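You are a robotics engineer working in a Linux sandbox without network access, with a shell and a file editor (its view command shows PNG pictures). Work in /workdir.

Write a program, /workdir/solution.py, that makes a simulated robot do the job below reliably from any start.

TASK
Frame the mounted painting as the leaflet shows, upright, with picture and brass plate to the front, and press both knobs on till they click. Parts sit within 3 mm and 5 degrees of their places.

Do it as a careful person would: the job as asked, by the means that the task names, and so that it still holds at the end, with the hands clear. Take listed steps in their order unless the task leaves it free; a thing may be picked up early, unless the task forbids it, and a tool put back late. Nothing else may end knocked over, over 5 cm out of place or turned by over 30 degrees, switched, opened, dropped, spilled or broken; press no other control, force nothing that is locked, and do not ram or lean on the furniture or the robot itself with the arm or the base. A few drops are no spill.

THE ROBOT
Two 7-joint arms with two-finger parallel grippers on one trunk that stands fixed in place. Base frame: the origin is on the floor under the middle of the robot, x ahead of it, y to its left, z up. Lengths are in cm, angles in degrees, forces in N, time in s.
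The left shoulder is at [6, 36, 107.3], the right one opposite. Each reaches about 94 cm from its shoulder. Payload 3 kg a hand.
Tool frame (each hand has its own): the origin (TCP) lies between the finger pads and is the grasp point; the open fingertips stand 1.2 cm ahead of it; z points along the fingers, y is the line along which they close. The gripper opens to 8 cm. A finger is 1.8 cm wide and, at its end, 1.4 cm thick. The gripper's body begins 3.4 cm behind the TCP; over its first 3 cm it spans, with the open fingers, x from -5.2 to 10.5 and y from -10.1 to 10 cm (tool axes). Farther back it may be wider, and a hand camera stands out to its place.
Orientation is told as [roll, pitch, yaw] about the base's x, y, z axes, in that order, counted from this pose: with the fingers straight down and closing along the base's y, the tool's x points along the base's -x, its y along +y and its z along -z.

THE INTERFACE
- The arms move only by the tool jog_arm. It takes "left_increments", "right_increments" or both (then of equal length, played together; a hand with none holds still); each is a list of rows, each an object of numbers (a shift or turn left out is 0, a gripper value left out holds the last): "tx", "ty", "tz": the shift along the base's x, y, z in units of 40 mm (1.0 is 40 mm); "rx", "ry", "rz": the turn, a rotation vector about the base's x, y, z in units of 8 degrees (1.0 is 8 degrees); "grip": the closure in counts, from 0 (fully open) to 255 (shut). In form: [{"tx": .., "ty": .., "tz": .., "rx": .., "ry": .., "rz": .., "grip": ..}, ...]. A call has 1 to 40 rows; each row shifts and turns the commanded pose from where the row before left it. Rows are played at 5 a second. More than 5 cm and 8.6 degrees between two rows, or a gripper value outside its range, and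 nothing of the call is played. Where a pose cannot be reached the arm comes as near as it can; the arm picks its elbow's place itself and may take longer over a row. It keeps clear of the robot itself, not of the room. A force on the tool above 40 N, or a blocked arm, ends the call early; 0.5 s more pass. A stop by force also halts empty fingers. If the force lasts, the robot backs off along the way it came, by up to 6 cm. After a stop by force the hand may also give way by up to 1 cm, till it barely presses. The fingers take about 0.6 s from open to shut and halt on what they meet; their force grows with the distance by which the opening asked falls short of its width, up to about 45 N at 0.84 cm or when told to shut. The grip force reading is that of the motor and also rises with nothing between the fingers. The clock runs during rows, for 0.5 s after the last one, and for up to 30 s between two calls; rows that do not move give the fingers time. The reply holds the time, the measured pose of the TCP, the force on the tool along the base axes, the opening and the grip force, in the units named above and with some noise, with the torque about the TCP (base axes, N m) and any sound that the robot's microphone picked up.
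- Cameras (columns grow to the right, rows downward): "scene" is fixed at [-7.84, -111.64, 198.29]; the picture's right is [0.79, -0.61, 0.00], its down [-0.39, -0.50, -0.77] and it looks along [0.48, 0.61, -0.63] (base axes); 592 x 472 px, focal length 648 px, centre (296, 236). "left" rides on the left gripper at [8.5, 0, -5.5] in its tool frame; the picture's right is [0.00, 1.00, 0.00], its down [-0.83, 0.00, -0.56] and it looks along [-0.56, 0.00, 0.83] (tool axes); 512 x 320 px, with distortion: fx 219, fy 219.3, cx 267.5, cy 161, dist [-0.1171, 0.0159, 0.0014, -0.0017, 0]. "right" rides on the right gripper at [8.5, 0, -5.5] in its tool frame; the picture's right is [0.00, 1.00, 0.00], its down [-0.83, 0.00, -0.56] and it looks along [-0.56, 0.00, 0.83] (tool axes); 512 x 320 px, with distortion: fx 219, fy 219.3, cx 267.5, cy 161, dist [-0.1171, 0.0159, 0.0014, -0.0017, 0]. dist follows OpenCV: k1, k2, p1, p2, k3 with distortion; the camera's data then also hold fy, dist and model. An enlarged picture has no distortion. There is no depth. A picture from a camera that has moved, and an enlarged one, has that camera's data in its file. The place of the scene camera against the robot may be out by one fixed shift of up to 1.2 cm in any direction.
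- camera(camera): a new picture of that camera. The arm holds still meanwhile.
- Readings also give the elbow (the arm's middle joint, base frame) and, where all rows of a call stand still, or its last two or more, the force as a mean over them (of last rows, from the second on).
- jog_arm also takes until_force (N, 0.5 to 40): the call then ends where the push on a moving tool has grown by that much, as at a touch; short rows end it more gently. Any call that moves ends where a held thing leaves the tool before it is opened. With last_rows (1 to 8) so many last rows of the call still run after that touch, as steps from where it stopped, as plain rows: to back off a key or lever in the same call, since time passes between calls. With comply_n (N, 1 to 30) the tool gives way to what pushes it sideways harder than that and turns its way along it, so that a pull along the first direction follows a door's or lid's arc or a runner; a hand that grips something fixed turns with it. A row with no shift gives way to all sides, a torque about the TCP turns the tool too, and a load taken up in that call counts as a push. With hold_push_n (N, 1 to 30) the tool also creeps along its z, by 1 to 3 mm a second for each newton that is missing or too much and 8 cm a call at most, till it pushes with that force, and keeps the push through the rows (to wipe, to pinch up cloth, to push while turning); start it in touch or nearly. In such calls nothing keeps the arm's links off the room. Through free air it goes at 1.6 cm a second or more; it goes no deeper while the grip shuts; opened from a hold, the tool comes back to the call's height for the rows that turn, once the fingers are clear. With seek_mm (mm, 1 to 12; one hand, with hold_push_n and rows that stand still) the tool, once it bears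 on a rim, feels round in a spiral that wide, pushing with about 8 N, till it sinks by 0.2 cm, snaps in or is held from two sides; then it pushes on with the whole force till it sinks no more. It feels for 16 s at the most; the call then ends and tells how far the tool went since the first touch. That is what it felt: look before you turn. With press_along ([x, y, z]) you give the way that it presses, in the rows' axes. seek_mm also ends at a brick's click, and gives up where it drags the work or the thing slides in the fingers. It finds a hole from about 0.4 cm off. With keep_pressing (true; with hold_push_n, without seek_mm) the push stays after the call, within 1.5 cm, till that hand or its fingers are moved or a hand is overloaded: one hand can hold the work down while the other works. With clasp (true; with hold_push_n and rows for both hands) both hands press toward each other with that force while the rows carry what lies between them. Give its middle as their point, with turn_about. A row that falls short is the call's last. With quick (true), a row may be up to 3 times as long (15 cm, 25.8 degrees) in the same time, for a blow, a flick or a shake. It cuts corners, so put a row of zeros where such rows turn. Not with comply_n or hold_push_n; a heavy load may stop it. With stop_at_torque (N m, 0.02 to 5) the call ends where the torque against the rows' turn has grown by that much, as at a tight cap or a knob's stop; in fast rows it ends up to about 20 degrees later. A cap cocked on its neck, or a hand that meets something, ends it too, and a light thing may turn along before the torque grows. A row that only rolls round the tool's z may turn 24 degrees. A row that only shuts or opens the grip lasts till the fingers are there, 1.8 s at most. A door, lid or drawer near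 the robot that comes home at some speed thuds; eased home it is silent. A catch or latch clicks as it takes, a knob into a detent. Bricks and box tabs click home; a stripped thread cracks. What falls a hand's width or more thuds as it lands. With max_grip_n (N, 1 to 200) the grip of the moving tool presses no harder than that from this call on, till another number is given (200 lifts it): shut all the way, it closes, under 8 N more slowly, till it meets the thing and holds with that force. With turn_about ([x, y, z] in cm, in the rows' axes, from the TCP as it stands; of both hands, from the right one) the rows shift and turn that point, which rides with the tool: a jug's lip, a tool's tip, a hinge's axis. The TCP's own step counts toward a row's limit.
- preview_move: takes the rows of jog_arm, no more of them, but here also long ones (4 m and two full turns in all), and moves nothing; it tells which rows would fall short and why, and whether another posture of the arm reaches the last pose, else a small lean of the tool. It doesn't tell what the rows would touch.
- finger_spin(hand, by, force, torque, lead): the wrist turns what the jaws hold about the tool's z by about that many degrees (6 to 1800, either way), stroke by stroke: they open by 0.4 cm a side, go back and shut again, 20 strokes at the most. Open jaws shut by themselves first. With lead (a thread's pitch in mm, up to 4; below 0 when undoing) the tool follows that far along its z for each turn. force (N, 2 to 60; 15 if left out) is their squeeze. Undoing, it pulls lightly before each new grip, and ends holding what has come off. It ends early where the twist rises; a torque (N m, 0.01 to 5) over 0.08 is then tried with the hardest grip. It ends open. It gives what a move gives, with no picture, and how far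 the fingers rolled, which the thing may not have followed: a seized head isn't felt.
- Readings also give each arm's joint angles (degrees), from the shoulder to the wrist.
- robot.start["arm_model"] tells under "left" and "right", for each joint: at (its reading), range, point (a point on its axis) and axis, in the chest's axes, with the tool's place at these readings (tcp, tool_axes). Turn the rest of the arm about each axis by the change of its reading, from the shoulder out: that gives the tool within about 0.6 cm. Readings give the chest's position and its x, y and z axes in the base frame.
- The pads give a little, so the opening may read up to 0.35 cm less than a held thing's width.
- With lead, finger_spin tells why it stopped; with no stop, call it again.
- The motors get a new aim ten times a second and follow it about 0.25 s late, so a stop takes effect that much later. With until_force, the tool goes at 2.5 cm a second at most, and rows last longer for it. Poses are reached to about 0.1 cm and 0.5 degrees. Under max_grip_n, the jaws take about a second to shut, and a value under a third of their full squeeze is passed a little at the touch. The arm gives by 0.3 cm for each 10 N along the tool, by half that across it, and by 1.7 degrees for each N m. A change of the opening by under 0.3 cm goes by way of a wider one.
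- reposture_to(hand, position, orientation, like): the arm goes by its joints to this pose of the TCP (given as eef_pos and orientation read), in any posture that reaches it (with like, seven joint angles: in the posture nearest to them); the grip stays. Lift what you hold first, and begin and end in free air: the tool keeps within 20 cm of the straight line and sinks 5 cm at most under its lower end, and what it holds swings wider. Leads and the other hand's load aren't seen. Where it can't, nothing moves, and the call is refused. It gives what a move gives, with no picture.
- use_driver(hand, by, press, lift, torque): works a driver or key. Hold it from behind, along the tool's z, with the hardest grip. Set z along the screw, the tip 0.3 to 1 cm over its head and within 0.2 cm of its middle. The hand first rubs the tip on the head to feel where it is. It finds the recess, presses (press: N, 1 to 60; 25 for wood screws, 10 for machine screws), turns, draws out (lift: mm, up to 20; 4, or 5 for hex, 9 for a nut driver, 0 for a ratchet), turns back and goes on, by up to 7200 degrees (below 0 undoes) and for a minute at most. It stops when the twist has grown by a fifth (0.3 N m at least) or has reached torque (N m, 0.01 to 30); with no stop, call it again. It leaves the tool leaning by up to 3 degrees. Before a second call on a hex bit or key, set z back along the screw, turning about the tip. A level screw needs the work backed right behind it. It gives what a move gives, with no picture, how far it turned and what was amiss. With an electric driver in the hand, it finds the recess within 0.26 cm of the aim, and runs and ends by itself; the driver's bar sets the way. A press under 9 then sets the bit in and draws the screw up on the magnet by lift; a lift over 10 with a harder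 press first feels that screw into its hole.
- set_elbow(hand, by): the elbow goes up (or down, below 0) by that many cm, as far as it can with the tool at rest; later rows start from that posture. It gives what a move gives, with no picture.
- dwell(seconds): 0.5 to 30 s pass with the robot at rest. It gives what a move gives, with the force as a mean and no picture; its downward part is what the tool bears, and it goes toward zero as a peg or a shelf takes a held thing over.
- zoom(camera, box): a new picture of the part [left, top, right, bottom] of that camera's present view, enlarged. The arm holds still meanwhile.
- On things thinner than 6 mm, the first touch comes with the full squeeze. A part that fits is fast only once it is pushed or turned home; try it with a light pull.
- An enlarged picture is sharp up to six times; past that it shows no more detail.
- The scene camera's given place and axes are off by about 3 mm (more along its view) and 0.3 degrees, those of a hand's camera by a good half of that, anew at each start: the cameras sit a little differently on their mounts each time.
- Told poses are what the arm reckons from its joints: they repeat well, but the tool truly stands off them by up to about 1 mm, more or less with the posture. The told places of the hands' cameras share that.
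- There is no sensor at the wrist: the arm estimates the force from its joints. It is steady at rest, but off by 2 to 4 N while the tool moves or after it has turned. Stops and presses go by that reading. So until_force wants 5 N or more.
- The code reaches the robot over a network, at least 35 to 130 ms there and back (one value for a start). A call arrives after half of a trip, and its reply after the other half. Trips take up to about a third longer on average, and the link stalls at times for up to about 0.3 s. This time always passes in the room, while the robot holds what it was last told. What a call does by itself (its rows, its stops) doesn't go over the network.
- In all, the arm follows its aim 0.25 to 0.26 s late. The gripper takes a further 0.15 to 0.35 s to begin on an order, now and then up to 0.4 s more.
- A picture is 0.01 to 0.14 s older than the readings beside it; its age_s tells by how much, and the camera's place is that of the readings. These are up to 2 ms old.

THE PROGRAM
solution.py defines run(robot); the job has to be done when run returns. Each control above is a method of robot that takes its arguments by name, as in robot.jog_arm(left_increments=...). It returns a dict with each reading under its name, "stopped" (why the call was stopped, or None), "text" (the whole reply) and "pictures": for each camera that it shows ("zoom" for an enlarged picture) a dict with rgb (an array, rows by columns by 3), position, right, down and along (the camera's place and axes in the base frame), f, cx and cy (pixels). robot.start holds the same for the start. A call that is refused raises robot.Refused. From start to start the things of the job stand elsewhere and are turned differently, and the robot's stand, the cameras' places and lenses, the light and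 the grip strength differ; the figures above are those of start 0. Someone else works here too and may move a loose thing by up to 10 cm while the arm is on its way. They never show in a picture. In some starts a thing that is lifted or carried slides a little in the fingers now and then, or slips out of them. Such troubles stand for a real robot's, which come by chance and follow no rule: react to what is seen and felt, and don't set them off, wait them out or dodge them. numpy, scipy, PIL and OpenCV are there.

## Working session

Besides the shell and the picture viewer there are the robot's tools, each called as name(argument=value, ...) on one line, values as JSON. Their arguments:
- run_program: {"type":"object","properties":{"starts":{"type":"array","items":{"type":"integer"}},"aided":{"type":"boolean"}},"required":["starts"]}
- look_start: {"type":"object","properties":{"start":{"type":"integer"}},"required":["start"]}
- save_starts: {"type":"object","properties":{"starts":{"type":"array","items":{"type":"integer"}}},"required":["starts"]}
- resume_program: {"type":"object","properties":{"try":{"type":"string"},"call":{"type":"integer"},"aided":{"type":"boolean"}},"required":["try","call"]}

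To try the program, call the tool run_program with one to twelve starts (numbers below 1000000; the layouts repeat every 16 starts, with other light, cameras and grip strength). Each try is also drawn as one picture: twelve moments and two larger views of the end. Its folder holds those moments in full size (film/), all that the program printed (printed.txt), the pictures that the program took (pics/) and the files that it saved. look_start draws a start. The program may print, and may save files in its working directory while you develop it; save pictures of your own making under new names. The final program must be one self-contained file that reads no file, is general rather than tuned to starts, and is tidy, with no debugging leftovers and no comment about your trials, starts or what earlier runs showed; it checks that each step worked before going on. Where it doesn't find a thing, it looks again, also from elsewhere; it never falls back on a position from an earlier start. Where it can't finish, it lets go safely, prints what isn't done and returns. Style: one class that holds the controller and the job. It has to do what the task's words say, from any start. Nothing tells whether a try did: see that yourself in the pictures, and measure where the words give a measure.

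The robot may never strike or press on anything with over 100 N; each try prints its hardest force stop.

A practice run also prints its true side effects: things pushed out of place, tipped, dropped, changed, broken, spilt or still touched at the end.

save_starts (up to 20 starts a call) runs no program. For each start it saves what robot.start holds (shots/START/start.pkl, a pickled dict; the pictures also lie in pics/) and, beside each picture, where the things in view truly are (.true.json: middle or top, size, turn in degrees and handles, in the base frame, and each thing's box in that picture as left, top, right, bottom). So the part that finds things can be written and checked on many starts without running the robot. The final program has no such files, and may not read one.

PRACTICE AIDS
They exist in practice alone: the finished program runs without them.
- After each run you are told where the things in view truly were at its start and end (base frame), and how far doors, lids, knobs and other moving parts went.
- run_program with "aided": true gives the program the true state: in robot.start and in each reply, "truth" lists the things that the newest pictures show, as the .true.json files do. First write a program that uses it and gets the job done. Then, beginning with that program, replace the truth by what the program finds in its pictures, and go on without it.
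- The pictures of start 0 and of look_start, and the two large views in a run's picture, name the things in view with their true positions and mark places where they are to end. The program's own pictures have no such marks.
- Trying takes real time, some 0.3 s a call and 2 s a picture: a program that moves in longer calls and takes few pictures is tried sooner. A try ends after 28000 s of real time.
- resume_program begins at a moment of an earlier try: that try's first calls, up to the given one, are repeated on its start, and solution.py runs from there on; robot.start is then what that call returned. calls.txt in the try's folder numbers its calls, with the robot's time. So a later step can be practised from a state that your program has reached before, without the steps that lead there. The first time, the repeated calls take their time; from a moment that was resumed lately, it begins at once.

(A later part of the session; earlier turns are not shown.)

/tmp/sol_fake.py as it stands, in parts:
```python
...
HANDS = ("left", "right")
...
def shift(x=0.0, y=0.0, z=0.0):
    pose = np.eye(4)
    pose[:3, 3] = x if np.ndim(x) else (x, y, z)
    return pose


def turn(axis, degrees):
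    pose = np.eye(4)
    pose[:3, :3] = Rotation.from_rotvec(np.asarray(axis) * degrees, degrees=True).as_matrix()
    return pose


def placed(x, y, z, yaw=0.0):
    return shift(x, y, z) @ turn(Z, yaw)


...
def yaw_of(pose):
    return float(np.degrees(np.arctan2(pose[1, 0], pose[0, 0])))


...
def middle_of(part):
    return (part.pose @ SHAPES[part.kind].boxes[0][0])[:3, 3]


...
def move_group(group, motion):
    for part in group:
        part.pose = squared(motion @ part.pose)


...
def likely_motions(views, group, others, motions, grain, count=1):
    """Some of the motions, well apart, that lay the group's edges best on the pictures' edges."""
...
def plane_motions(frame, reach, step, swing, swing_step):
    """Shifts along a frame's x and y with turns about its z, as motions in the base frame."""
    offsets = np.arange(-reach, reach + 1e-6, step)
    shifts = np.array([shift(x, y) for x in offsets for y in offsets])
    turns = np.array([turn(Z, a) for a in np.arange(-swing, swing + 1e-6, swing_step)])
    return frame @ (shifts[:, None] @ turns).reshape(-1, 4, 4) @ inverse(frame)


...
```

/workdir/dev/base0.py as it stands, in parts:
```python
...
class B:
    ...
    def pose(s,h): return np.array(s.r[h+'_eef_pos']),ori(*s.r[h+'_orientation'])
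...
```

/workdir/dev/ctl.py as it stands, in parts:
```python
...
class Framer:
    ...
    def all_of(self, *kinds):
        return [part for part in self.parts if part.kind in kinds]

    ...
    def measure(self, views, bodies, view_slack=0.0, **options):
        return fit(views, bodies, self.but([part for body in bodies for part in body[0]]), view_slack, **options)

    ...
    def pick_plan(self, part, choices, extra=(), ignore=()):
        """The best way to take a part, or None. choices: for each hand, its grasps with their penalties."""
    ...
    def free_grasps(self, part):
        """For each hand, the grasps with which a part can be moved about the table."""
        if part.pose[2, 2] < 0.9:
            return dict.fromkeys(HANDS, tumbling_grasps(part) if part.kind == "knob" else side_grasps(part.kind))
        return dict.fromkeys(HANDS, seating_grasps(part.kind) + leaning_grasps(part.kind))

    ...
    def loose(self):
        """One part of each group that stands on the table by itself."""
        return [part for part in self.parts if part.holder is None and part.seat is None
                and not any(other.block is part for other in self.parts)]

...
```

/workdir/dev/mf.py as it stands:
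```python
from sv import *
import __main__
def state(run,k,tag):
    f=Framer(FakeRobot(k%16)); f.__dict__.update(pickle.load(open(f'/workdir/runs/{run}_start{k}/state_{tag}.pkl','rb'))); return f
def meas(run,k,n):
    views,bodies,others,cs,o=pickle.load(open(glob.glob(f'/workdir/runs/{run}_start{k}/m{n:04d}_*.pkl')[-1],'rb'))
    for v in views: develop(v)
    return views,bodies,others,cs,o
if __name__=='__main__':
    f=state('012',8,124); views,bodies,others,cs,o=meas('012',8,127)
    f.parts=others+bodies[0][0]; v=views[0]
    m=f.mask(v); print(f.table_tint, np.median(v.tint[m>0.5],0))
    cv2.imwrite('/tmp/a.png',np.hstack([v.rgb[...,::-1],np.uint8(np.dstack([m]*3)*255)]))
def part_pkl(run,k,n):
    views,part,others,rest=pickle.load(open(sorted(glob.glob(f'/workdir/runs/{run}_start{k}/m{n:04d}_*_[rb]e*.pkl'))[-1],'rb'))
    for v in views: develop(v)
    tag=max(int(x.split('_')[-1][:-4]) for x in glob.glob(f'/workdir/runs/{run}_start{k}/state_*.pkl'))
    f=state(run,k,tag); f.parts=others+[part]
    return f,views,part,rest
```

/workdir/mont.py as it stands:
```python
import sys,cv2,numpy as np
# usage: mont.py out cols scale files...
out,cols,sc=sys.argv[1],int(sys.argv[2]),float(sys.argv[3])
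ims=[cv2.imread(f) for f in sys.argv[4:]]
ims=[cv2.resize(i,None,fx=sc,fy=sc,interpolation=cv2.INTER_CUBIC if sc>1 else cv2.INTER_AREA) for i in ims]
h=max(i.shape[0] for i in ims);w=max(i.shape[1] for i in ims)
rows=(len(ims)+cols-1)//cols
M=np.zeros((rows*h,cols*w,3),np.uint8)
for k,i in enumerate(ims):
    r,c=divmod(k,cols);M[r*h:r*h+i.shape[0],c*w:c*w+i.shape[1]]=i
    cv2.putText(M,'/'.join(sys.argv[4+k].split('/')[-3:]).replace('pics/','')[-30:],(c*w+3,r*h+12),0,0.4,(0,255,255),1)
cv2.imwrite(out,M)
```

View /workdir/runs/021_start64/film.png

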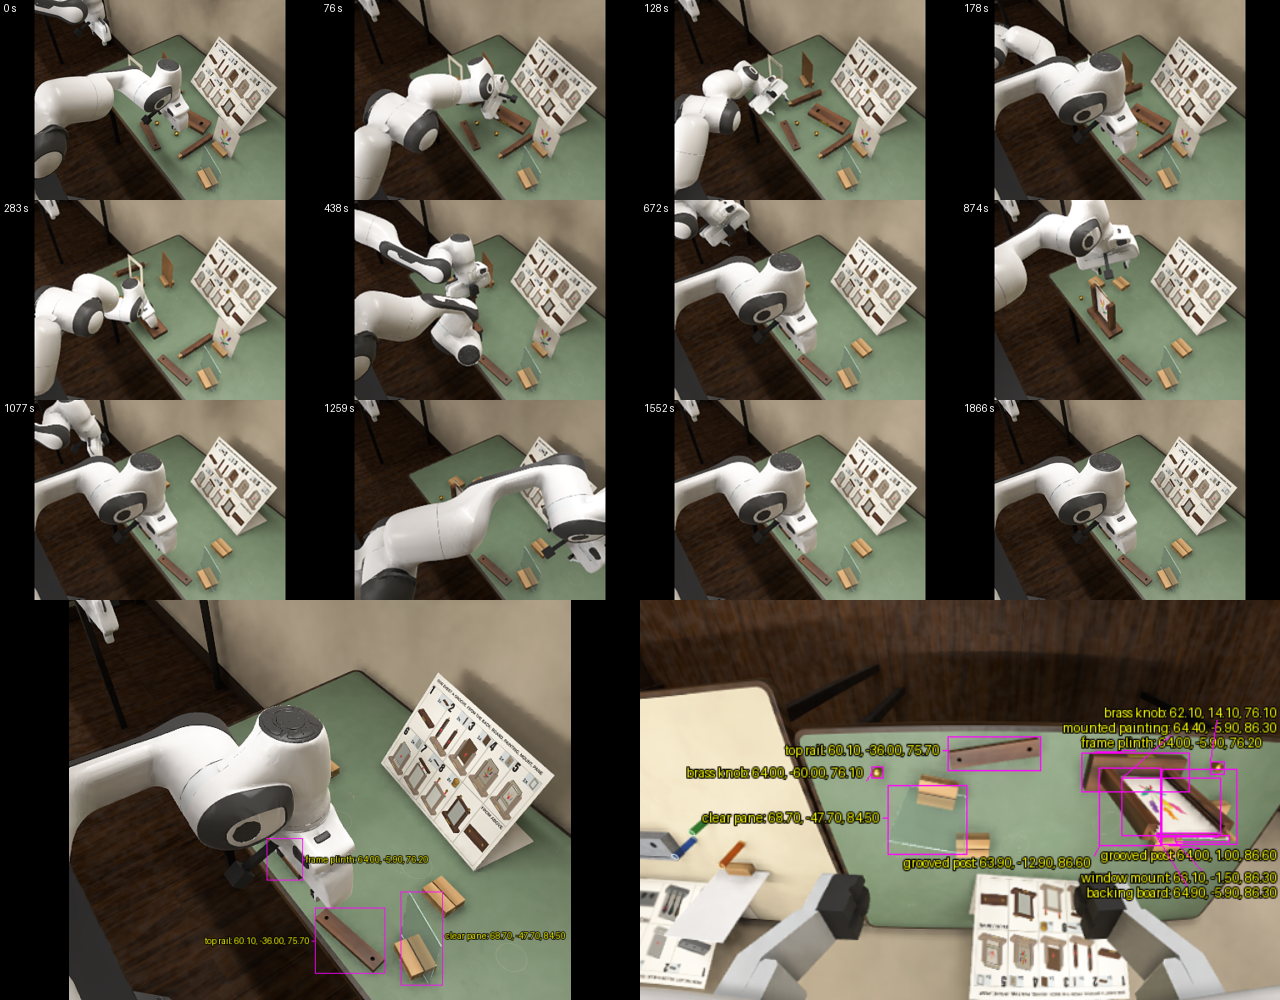

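```bash
cd /workdir/dev; ./lg 021 66 108 117 200;  ./lg 021 49 60 215 210 | grep -v "_still" | cut -c1-420; cd ../runs; python3 ../mont.py /tmp/a.png 2 1 021_start66/m0117_*refind.jpg 021_start49/m0180_*refind.jpg; python3 ../mont.py /tmp/b.png 1 1 021_start49/m0213_*refind.jpg 021_start49/m0287_*refind.jpg
```

```text
[108 205s] jog right {'uf': 9} [67.7, -12.87, 76.52] F [-1.1, -0.1, 0.7] w 4.19 []
[109 205s] m0109_016_knob_still 0.96 53 [-0.01 0.06 0. -0. -0. 0.83]
[110 207s] hold right knob at [-0.01 0. 1.49] z [ 0. -0. -1.] w 2.04 tool [ 67.69 -12.86 76.49] q [ 11. 46. 10. 100. -13. 35. -120.]
[114 214s] jog right {'uf': 6} [64.06, -31.96, 79.41] F [0.0, -0.1, -1.4] w 2.04 ['stopped in row 2 (right hand): TOUCH
[117 217s] m0117_017_knob_refind 0.06 [ 0. 0. 0. -0. 0. -0.] up 1.0
[117 217s] TROUBLE the knob is not where it was ['park', 'park', 'refind', 'hush', 'refind']
[60 128s] m0060_007_knob_refind 0.74 [ 0.11 0.04 -0. -0. -0. 2.31] up 1.0
[60 128s] examined knob [ 69.94 -16.99 76.1 ] turned 2 up 1.0 []
[65 138s] m0065_008_knob_refind 0.92 [ 0.12 -0.06 -0. 0. -0. -1.52] up 1.0
[65 138s] examined knob [ 68.4 -11.74 76.1 ] turned 2 up 1.0 []
[65 138s] === park rail [ 62.99 -14.84 75.7 ]
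[65 138s] grip rail right (0, 0) [0. 0. 1.5] 0.2
[68 144s] m0068_009_rail_refind 0.94 [-0.05 0.03 -0. -0. 0. 0.06] up 1.0
[70 148s] jog right {'uf': 9} [63.01, -14.83, 76.5] F [-1.0, -1.2, 1.7] w 5.59 []
[72 150s] hold right rail at [ 0. -0.02 1.5 ] z [ 0. 0. -1.] w 3.52 tool [ 63.01 -14.83 76.5 ] q [ 13. 39. 7. 112. -9. 29. -60.]
[74 155s] rep right {} [63.94, -50.01, 97.61] F [-3.0, -0.8, -0.5] w 0.0 ['stopped (right hand): the held thing left the tool; the commanded pose is now the measured one']
[75 156s] TROUBLE the rail slipped out of the right hand ['park', 'travel', '<genexpr>', 'swing', 'check_loads']
[100 196s] SURVEY 12 [('leaflet', [108.8, -8.6, 88.2]), ('plinth', [77.9, -19.0, 76.2]), ('pane', [76.6, -55.0, 84.5]), ('mount', [71.8, 16.9, 84.5]), ('board', [86.9, 10.2, 84.5]), ('painting', [91.7, -26.3, 8
[122 251s] SURVEY 12 [('leaflet', [108.7, -8.5, 88.2]), ('plinth', [77.9, -19.0, 76.2]), ('pane', [76.5, -55.1, 84.5]), ('mount', [71.8, 16.9, 84.5]), ('board', [86.8, 10.1, 84.5]), ('painting', [91.6, -26.3, 8
[144 307s] SURVEY 12 [('leaflet', [108.7, -8.5, 88.2]), ('plinth', [77.9, -19.0, 76.2]), ('pane', [76.4, -55.1, 84.5]), ('mount', [71.7, 16.9, 84.5]), ('board', [86.8, 10.1, 84.5]), ('painting', [91.6, -26.3, 8
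[144 307s] === park post [70.37 2.8 76.6 ]
[144 307s] grip post left (0, 0) [-0.45 0. 1.5 ] 2.4
[149 332s] m0149_011_post_refind 0.93 [ 0.24 -0.14 0. 0. 0. -0.06] up -0.0
[151 336s] jog left {'uf': 9} [63.95, 5.94, 77.1] F [1.7, -0.1, 0.4] w 4.2 []
[153 337s] hold left post at [-0.5 0. 1.58] z [1. 0. 0.] w 2.16 tool [63.95 5.95 77.1 ] q [ 24. 44. 4. 102. -5. 35. 3.]
[159 350s] jog left {'uf': 6} [65.39, 31.43, 77.11] F [0.0, -1.6, 0.7] w 2.16 ['stopped in row 9 (left hand): TOUCH
[162 353s] m0162_013_post_refind 0.96 [-0.02 0.03 0. 0. 0. 0.19] up -0.0
[162 353s] parked [71.99 28.06 76.6 ]
[162 353s] === park knob [ 68.29 -11.77 76.1 ]
[162 353s] grip knob right (0, 0) [0. 0. 1.55] 0.2
[169 364s] m0169_014_knob_refind 0.9 [ 0.08 0.07 -0. -0. 0. 2.42] up 1.0
[171 369s] jog right {'uf': 9} [68.32, -11.67, 76.6] F [0.5, -0.2, 1.4] w 4.2 []
[173 370s] hold right knob at [-0. -0.01 1.61] z [-0. -0. -1.] w 1.97 tool [ 68.32 -11.68 76.61] q [ 19. 46. 2. 97. -3. 37. -34.]
[177 377s] jog right {'uf': 6} [68.58, -33.82, 80.86] F [1.3, -1.4, 3.3] w 1.97 ['stopped in row 2 (right hand): TOUCH
[180 380s] m0180_016_knob_refind 0.0 [ 0. 0. 0. -0. -0. -0.] up 1.0
[180 380s] TROUBLE the knob is not where it was ['park', 'park', 'refind', 'hush', 'refind']
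[207 425s] SURVEY 15 [('leaflet', [108.6, -8.6, 88.2]), ('plinth', [77.8, -19.0, 76.2]), ('pane', [76.3, -55.0, 84.5]), ('mount', [71.7, 16.9, 84.5]), ('board', [86.7, 10.1, 84.5]), ('painting', [91.6, -26.2, 8
[213 465s] m0213_017_rail_refind 0.3 [ 0. 0. -0. -0. 0. 0.] up -0.0
[213 465s] TROUBLE the rail is not where it was ['hush', 'examine', 'refind', 'hush', 'refind']
```

View /tmp/a.png

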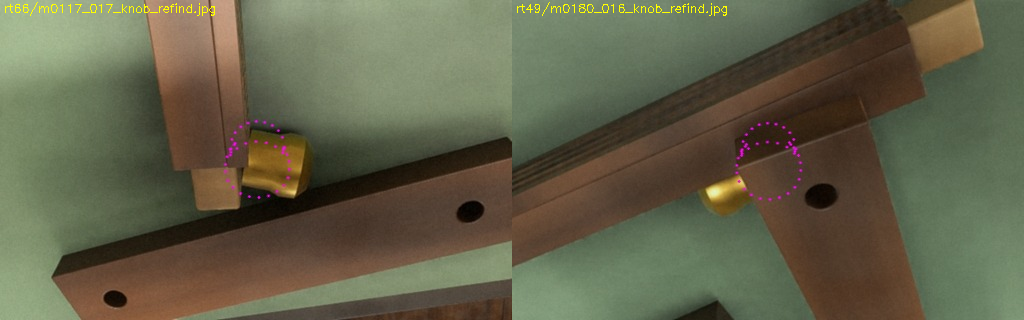

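View /tmp/b.png

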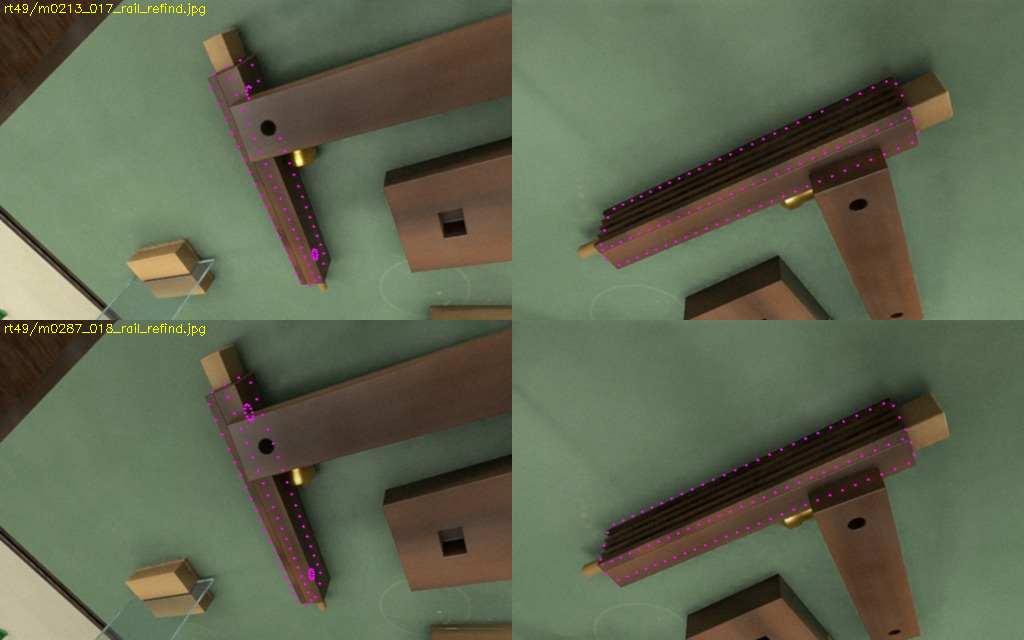

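```bash
cd /workdir/dev; ./lg 021 51 530 830 210 | grep -v "_still\|SURVEY\|jog" | cut -c1-220; cd ../runs; python3 ../mont.py /tmp/a.png 3 0.8 $(ls 021_start51/m0[78]*_knob_refind.jpg | tail -8)
```

```text
[532 882s] m0532_105_knob_refind 0.92 [-0.02 -0.08 0. -0. 0. 0.25] up 1.0
[536 890s] hold right knob at [0.02 0.01 1.49] z [ 0. 0. -1.] w 2.0 tool [ 77.96 -58.06 76.49] q [-14. 61. -5. 69. 6. 50. -50.]
[538 893s] TROUBLE the knob slipped out of the right hand ['present', 'fetch', 'pick', 'glide', 'check_loads']
[572 957s] m0572_107_knob_refind 0.7 [-0.12 -0.22 0.15 -2.39 -0.32 -0.83] up 0.1
[572 957s] examined knob [ 80.55 -63.56 76.11] turned 3 up 0.1 [0.95, 0.96, 0.93, 0.97, 0.96, 0.95]
[572 957s] === install knob
[572 957s] grip knob right (0, 0) [0. 0. 1.55] 1.1
[575 963s] m0575_108_knob_refind 0.86 [-0. -0.1 -0. -0. 0. -3.12] up 1.0
[579 970s] hold right knob at [-0. 0.05 1.57] z [-0. 0. -1.] w 2.02 tool [ 71.98 -62.05 76.57] q [ -16. 53. -7. 84. 8. 44. -120.]
[587 984s] m0587_110_knob_best 1.04 [ 0.12 -0. -0.09 0. -0.71 -0. ] 
[587 984s] fit m0587_111_knob [('knob', 0.82, 49, ([-0.12, 0.07, -0.14, -0.39, -0.62, -0. ])), ('plinth', 0.88, 520, ([-0.07, 0. , 0.16, 0.16, -0.04, -0.05]))] [([-0.2 , 0.17, -0.07, 0.04, 0.08, -0.02])]
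[591 987s] m0591_112_knob_best 0.91 [ 0.16 0. -0.17 0. -1.02 0. ] 
[591 987s] fit m0591_113_knob [('knob', 0.85, 47, ([-0.11, 0.07, -0.1 , -0.07, -0.11, -0. ])), ('plinth', 0.8, 499, ([ 0.04, -0.09, 0.04, -0.03, -0.01, 0.06]))] [([-0.14, 0.11, -0.05, 0.03, 0.07, -0.02])]
[593 990s] settled 2 miss [-0.01 0.02 -0.13] [ 0.1 -0.06 -0.02]
[594 993s] TAP knob right [0. 0.] in depth 0.65 foot [0.01 0.02] [ 0.1 -0.06 -0.02]
[599 1000s] fit m0599_114_plinth [('plinth', 0.69, 469, ([ 0.08, -0.01, 0.02, -0.01, 0.05, -0.2 ]))] [([-0.04, -0. , -0.1 , -0.05, 0.07, 0.01])]
[599 1000s] m0599_115_knob_best 1.03 [-0.02 -0.01 -0.17 0. -0.01 0. ] 
[599 1000s] seat knob [ 1.03 -0.17]
[599 1000s] === install knob
[599 1000s] === park knob [ 80.55 -63.56 76.11]
[599 1000s] grip knob right (0, 0) [-0.68 0. 1.71] 1.4
[609 1019s] m0609_116_knob_refind 0.91 [ 0.12 -0.06 -0.08 -0.01 -0.58 -0.74] up 0.1
[613 1025s] hold right knob at [-0.64 0. 1.73] z [ 0.84 -0. -0.54] w 2.02 tool [ 80.55 -63.1 76.75] q [ -7. 66. -16. 67. -12. 38. 73.]
[615 1029s] TROUBLE the knob slipped out of the right hand ['park', 'park', 'pick', 'glide', 'check_loads']
[647 1086s] m0647_118_knob_refind 0.71 [ 0.01 0.2 2.2 -1.44 179.99 0. ] up -1.0
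[647 1086s] examined knob [ 80.18 -61.75 76.1 ] turned 180 up -1.0 [0.94, 0.96, 0.97, 0.96, 0.96, 0.93]
[647 1086s] === install knob
[647 1086s] === park knob [ 80.18 -61.75 76.1 ]
[647 1086s] grip knob right (0, 0) [ 0.44 -0.24 0.34] 1.1
[650 1090s] m0650_119_knob_refind 0.96 [ 0.07 0.02 -0. -0. -0. -0.18] up -1.0
[654 1097s] hold right knob at [ 0.38 -0.21 0.44] z [-0.36 0.2 0.91] w 2.02 tool [ 79.88 -61.97 76.76] q [-23. 61. 2. 73. 31. 35. -76.]
[663 1110s] m0663_121_knob_refind 0.98 [ 0.23 0.59 -1.12 -45.27 -144.78 -14.56] up 0.1
[663 1110s] parked [ 72.24 -65.46 75.98]
[663 1110s] === park knob [ 72.24 -65.46 75.98]
[663 1110s] grip knob right (0, 0) [-0.7 0.01 1.69] 1.3
[668 1117s] m0668_122_knob_refind 0.87 [ 0.03 0.07 -0.01 -1.46 1.99 -1.14] up 0.2
[672 1126s] hold right knob at [-0.89 0.01 1.67] z [ 0.86 -0.01 -0.51] w 1.98 tool [ 72.11 -65.8 76.98] q [ -28. 59. -1. 72. 26. 57. -120.]
[681 1139s] m0681_124_knob_refind 0.72 [ 0.02 0.09 -0.17 -8.19 -7.04 103.75] up 1.0
[681 1139s] parked [ 70.06 -63.73 76.1 ]
[681 1139s] grip knob right (0, 0) [0. 0. 1.55] 1.5
[684 1144s] m0684_125_knob_refind 0.92 [-0.02 -0.01 0. -0. 0. -0.25] up 1.0
[688 1150s] hold right knob at [0.02 0.03 1.53] z [ 0. 0.01 -1. ] w 2.02 tool [ 70.03 -63.7 76.53] q [-21. 51. -3. 89. 4. 40. -86.]
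[690 1155s] rep right {} [75.97, -30.57, 91.72] F [-1.2, -0.7, -0.4] w 0.0 ['heard: thud']
[690 1155s] NOTE ['heard: thud']
[691 1156s] TROUBLE the knob slipped out of the right hand ['present', 'travel', '<genexpr>', 'swing', 'check_loads']
[723 1216s] m0723_127_knob_refind 0.75 [ -0.66 0.53 0.91 25.9 76.77 -28.81] up 0.2
[723 1216s] examined knob [ 70.87 -26.58 76.1 ] turned 86 up 0.2 [0.93, 0.99, 0.98, 0.94, 0.94, 0.89]
[723 1216s] === install knob
[723 1216s] === park knob [ 70.87 -26.58 76.1 ]
[723 1216s] grip knob right (0, 0) [-0.66 0.03 1.72] 2.6
[727 1222s] m0727_128_knob_refind 0.8 [-0.1 0.05 -0.05 -1.77 3.4 -0.26] up 0.1
[731 1229s] hold right knob at [-0.73 0.04 1.74] z [ 0.83 -0.04 -0.56] w 2.02 tool [ 71.26 -26.77 76.83] q [ -1. 56. 7. 77. 11. 68. -147.]
[734 1234s] TROUBLE the knob slipped out of the right hand ['park', 'travel', '<genexpr>', 'swing', 'check_loads']
[765 1292s] m0765_130_knob_refind 0.49 [ -0.87 1.57 0.6 43.38 -41.98 166.11] up 0.1
[765 1292s] examined knob [ 74.96 -40.65 76.01] turned 177 up 0.1 [0.93, 0.96, 0.93, 0.96, 0.97, 0.91]
[765 1292s] === install knob
[765 1292s] === park knob [ 74.96 -40.65 76.01]
[765 1292s] grip knob right (0, 0) [-0.5 -0. 1.15] 7.8
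[768 1297s] m0768_131_knob_refind 0.48 [-0.02 -0.03 -0.09 -3.44 -1.77 8.12] up 0.2
[772 1304s] hold right knob at [-0.49 -0. 1.12] z [ 0.99 0.01 -0.1 ] w 2.02 tool [ 75.06 -40.53 76.48] q [ 5. 50. -9. 92. 5. 37. 51.]
[779 1314s] m0779_133_knob_refind 0.58 [ 1.43 -0.21 0.05 12.95 -2.36 -85.23] up -0.0
[779 1314s] parked [ 73.97 -54. 76.01]
[779 1314s] === park knob [ 73.97 -54. 76.01]
[779 1314s] grip knob right (0, 0) [-0.78 -0.01 1.57] 3.3
[783 1321s] m0783_134_knob_refind 0.55 [ -1.41 -1.05 -0.08 3.34 4.58 -161.73] up 0.0
[783 1321s] TROUBLE the knob doesn't lie as it seemed to ['park', 'park', 'pick', 'grip', 'grip']
[817 1374s] m0817_135_knob_refind 0.51 [ 1.61 1.13 -0.11 10.59 5.86 146.35] up 0.2
[817 1374s] examined knob [ 73.89 -53.57 76.06] turned 147 up 0.2 [0.93, 0.94, 0.95, 0.94, 0.96, 0.65]
[817 1374s] === install knob
[817 1374s] === park knob [ 73.89 -53.57 76.06]
[817 1374s] grip knob right (0, 0) [-0.65 0.01 1.73] 1.0
[820 1379s] m0820_136_knob_refind 0.49 [ -1.03 -1.33 0.06 -4.53 -5.64 -99.99] up 0.1
[820 1379s] TROUBLE the knob doesn't lie as it seemed to ['park', 'park', 'pick', 'grip', 'grip']
```

View /tmp/a.png

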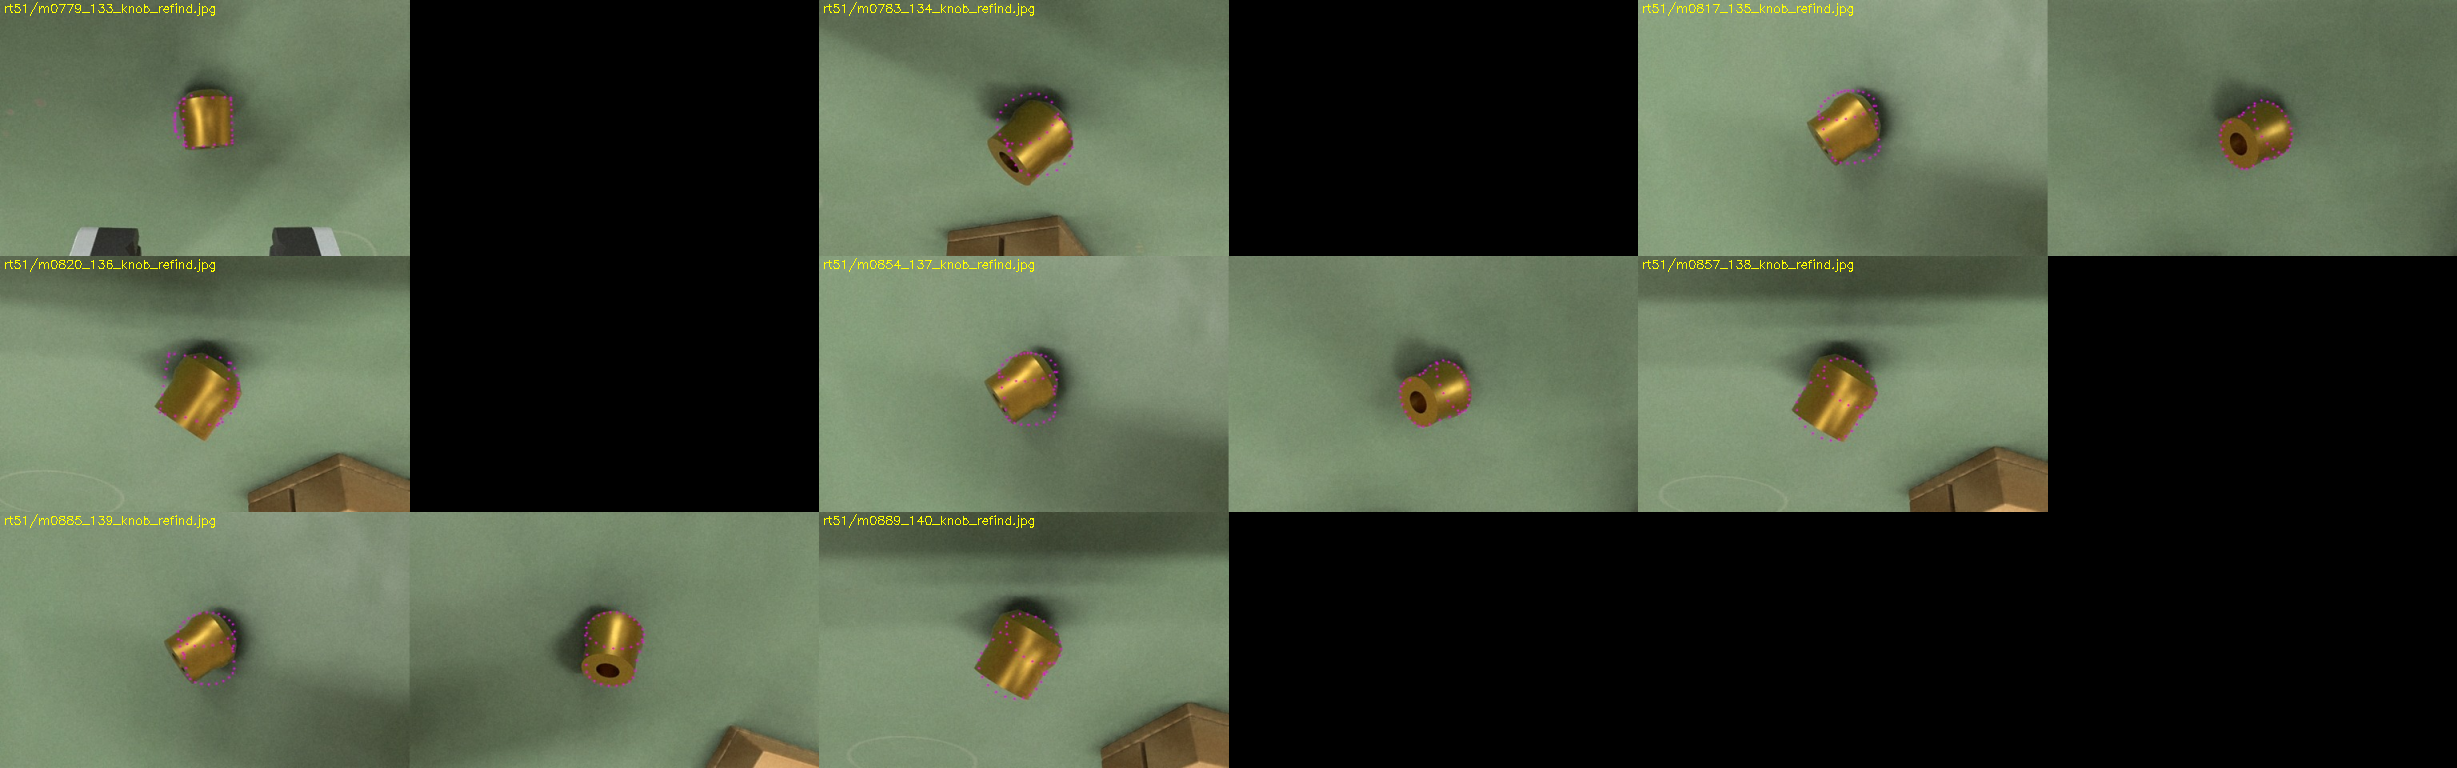

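```bash
cd /workdir/dev; cat sv.py; cat > k.py <<'E'
from mf import *
for n in (765,817,854,885):
    f,views,part,rest=part_pkl('021',51,n); c=middle_of(part); res=[]
    for tilt in (85,110,135,160):
      for yaw in range(0,360,30):
        part.pose=placed(*c,yaw)@turn(Y,tilt)@shift(0,0,-1.1)
        move_group([part],likely_motions(views,[part],[],plane_motions(shift(c),1,.2,0,1),.15)[0])
        for _ in range(2): sh,cnt=f.measure(views,[([part],shift(middle_of(part)),np.array([.5,.5,.3,15,15,15]))])[0]
        res.append((round(float(sh),2),round(float(np.degrees(np.arccos(part.pose[2,2])))),middle_of(part).round(2).tolist()))
    print(n,sorted(res)[::-1][:3])
f=state('021',66,177); f.__class__=FakeFramer; f.notes=[]; f.verbose=True
print([(p.kind,middle_of(p).round(1).tolist(),round(yaw_of(p.pose)),round(p.pose[2,2],1)) for p in f.loose()])
rail=f.all_of('rail')[0]
for h in HANDS:
    pl=f.pick_plan(rail,{h:f.free_grasps(rail)[h]}); print(h,pl and pl.cost)
E
export OMP_NUM_THREADS=1 OPENBLAS_NUM_THREADS=1; python3 k.py; ./lg 021 66 178 345 200 | grep "===\|TROUB\|slid\|parked" | cut -c1-120
```

```text
from fake import *
import glob
def load(k):
    f=glob.glob(f'/workdir/runs/01[01]_start{k+16}/survey_*.pkl')[0]
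    views,T=pickle.load(open(f,'rb'))
    for v in views: develop(v)
    return views,T
def relab(v):
    v.lab=cv2.cvtColor(cv2.GaussianBlur(v.rgb.astype(np.float32)/255,(0,0),0.8),cv2.COLOR_RGB2Lab)*np.float32([0.8,1,1])
def tile(ims,cols):
    h=max(i.shape[0] for i in ims);w=max(i.shape[1] for i in ims)
    M=np.zeros((-(-len(ims)//cols)*h,cols*w,3),np.uint8)
    for k,i in enumerate(ims):
        r,c=divmod(k,cols); M[r*h:r*h+i.shape[0],c*w:c*w+i.shape[1]]=i if i.ndim==3 else i[...,None]
    return M
765 [(0.77, 138, [74.96, -40.36, 76.27]), (0.75, 138, [74.96, -40.37, 76.26]), (0.75, 138, [74.95, -40.36, 76.28])]
817 [(0.73, 136, [73.98, -53.66, 76.18]), (0.72, 136, [73.83, -53.7, 76.27]), (0.64, 131, [73.89, -53.61, 76.15])]
854 [(0.99, 136, [73.92, -53.64, 76.2]), (0.99, 136, [73.92, -53.64, 76.2]), (0.98, 136, [73.92, -53.64, 76.2])]
885 [(0.93, 137, [73.97, -53.69, 76.12]), (0.9, 136, [73.97, -53.69, 76.13]), (0.89, 136, [73.96, -53.69, 76.13])]
[('leaflet', [104.0, -15.2, 88.2], -10, np.float64(1.0)), ('plinth', [80.0, -16.7, 76.2], -13, np.float64(1.0)), ('pane', [71.6, -47.8, 84.6], -23, np.float64(1.0)), ('mount', [67.1, 13.9, 84.5], -3, np.float64(1.0)), ('board', [87.6, 6.8, 84.5], -6, np.float64(1.0)), ('painting', [84.2, -45.4, 84.5], 23, np.float64(1.0)), ('rail', [60.0, -39.9, 75.7], 7, np.float64(1.0)), ('post', [65.9, -62.1, 76.6], 47, np.float64(0.0)), ('post', [75.7, -32.3, 76.6], -54, np.float64(0.0)), ('knob', [63.8, -32.6, 76.0], -125, np.float64(0.1)), ('knob', [70.6, -6.9, 76.1], 3, np.float64(1.0))]
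left None
right 0.3589149551187267
[201 355s] === park knob [ 63.76 -32.66 76.03]
[201 355s] === slide pane [ 71.31 -47.93 84.6 ]
[212 376s] slid [ 73.16 -48.68 84.61] -23.296509329094434
[212 376s] === park rail [ 59.97 -39.99 75.71]
[212 376s] TROUBLE no hand can get at the rail ['park', 'park', 'pick', 'grip', 'grip']
[236 416s] === park knob [ 63.79 -32.69 76.03]
[236 416s] === park rail [ 59.96 -40.02 75.71]
[236 416s] TROUBLE no hand can get at the rail ['park', 'park', 'pick', 'grip', 'grip']
[256 455s] === park knob [ 63.78 -32.66 76.03]
[256 455s] === park rail [ 59.98 -40. 75.71]
[256 455s] TROUBLE no hand can get at the rail ['park', 'park', 'pick', 'grip', 'grip']
[276 489s] === park knob [ 63.62 -32.72 76.03]
[276 489s] === park rail [ 59.81 -40. 75.71]
[276 489s] TROUBLE no hand can get at the rail ['park', 'park', 'pick', 'grip', 'grip']
[322 585s] === park knob [70.61 -6.85 76.1 ]
[340 620s] parked [ 68.03 -37.93 76.1 ]
[340 620s] === park knob [ 63.82 -32.57 76.04]
[340 620s] === park rail [ 59.99 -39.96 75.71]
[340 620s] TROUBLE no hand can get at the rail ['park', 'park', 'pick', 'grip', 'grip']
```

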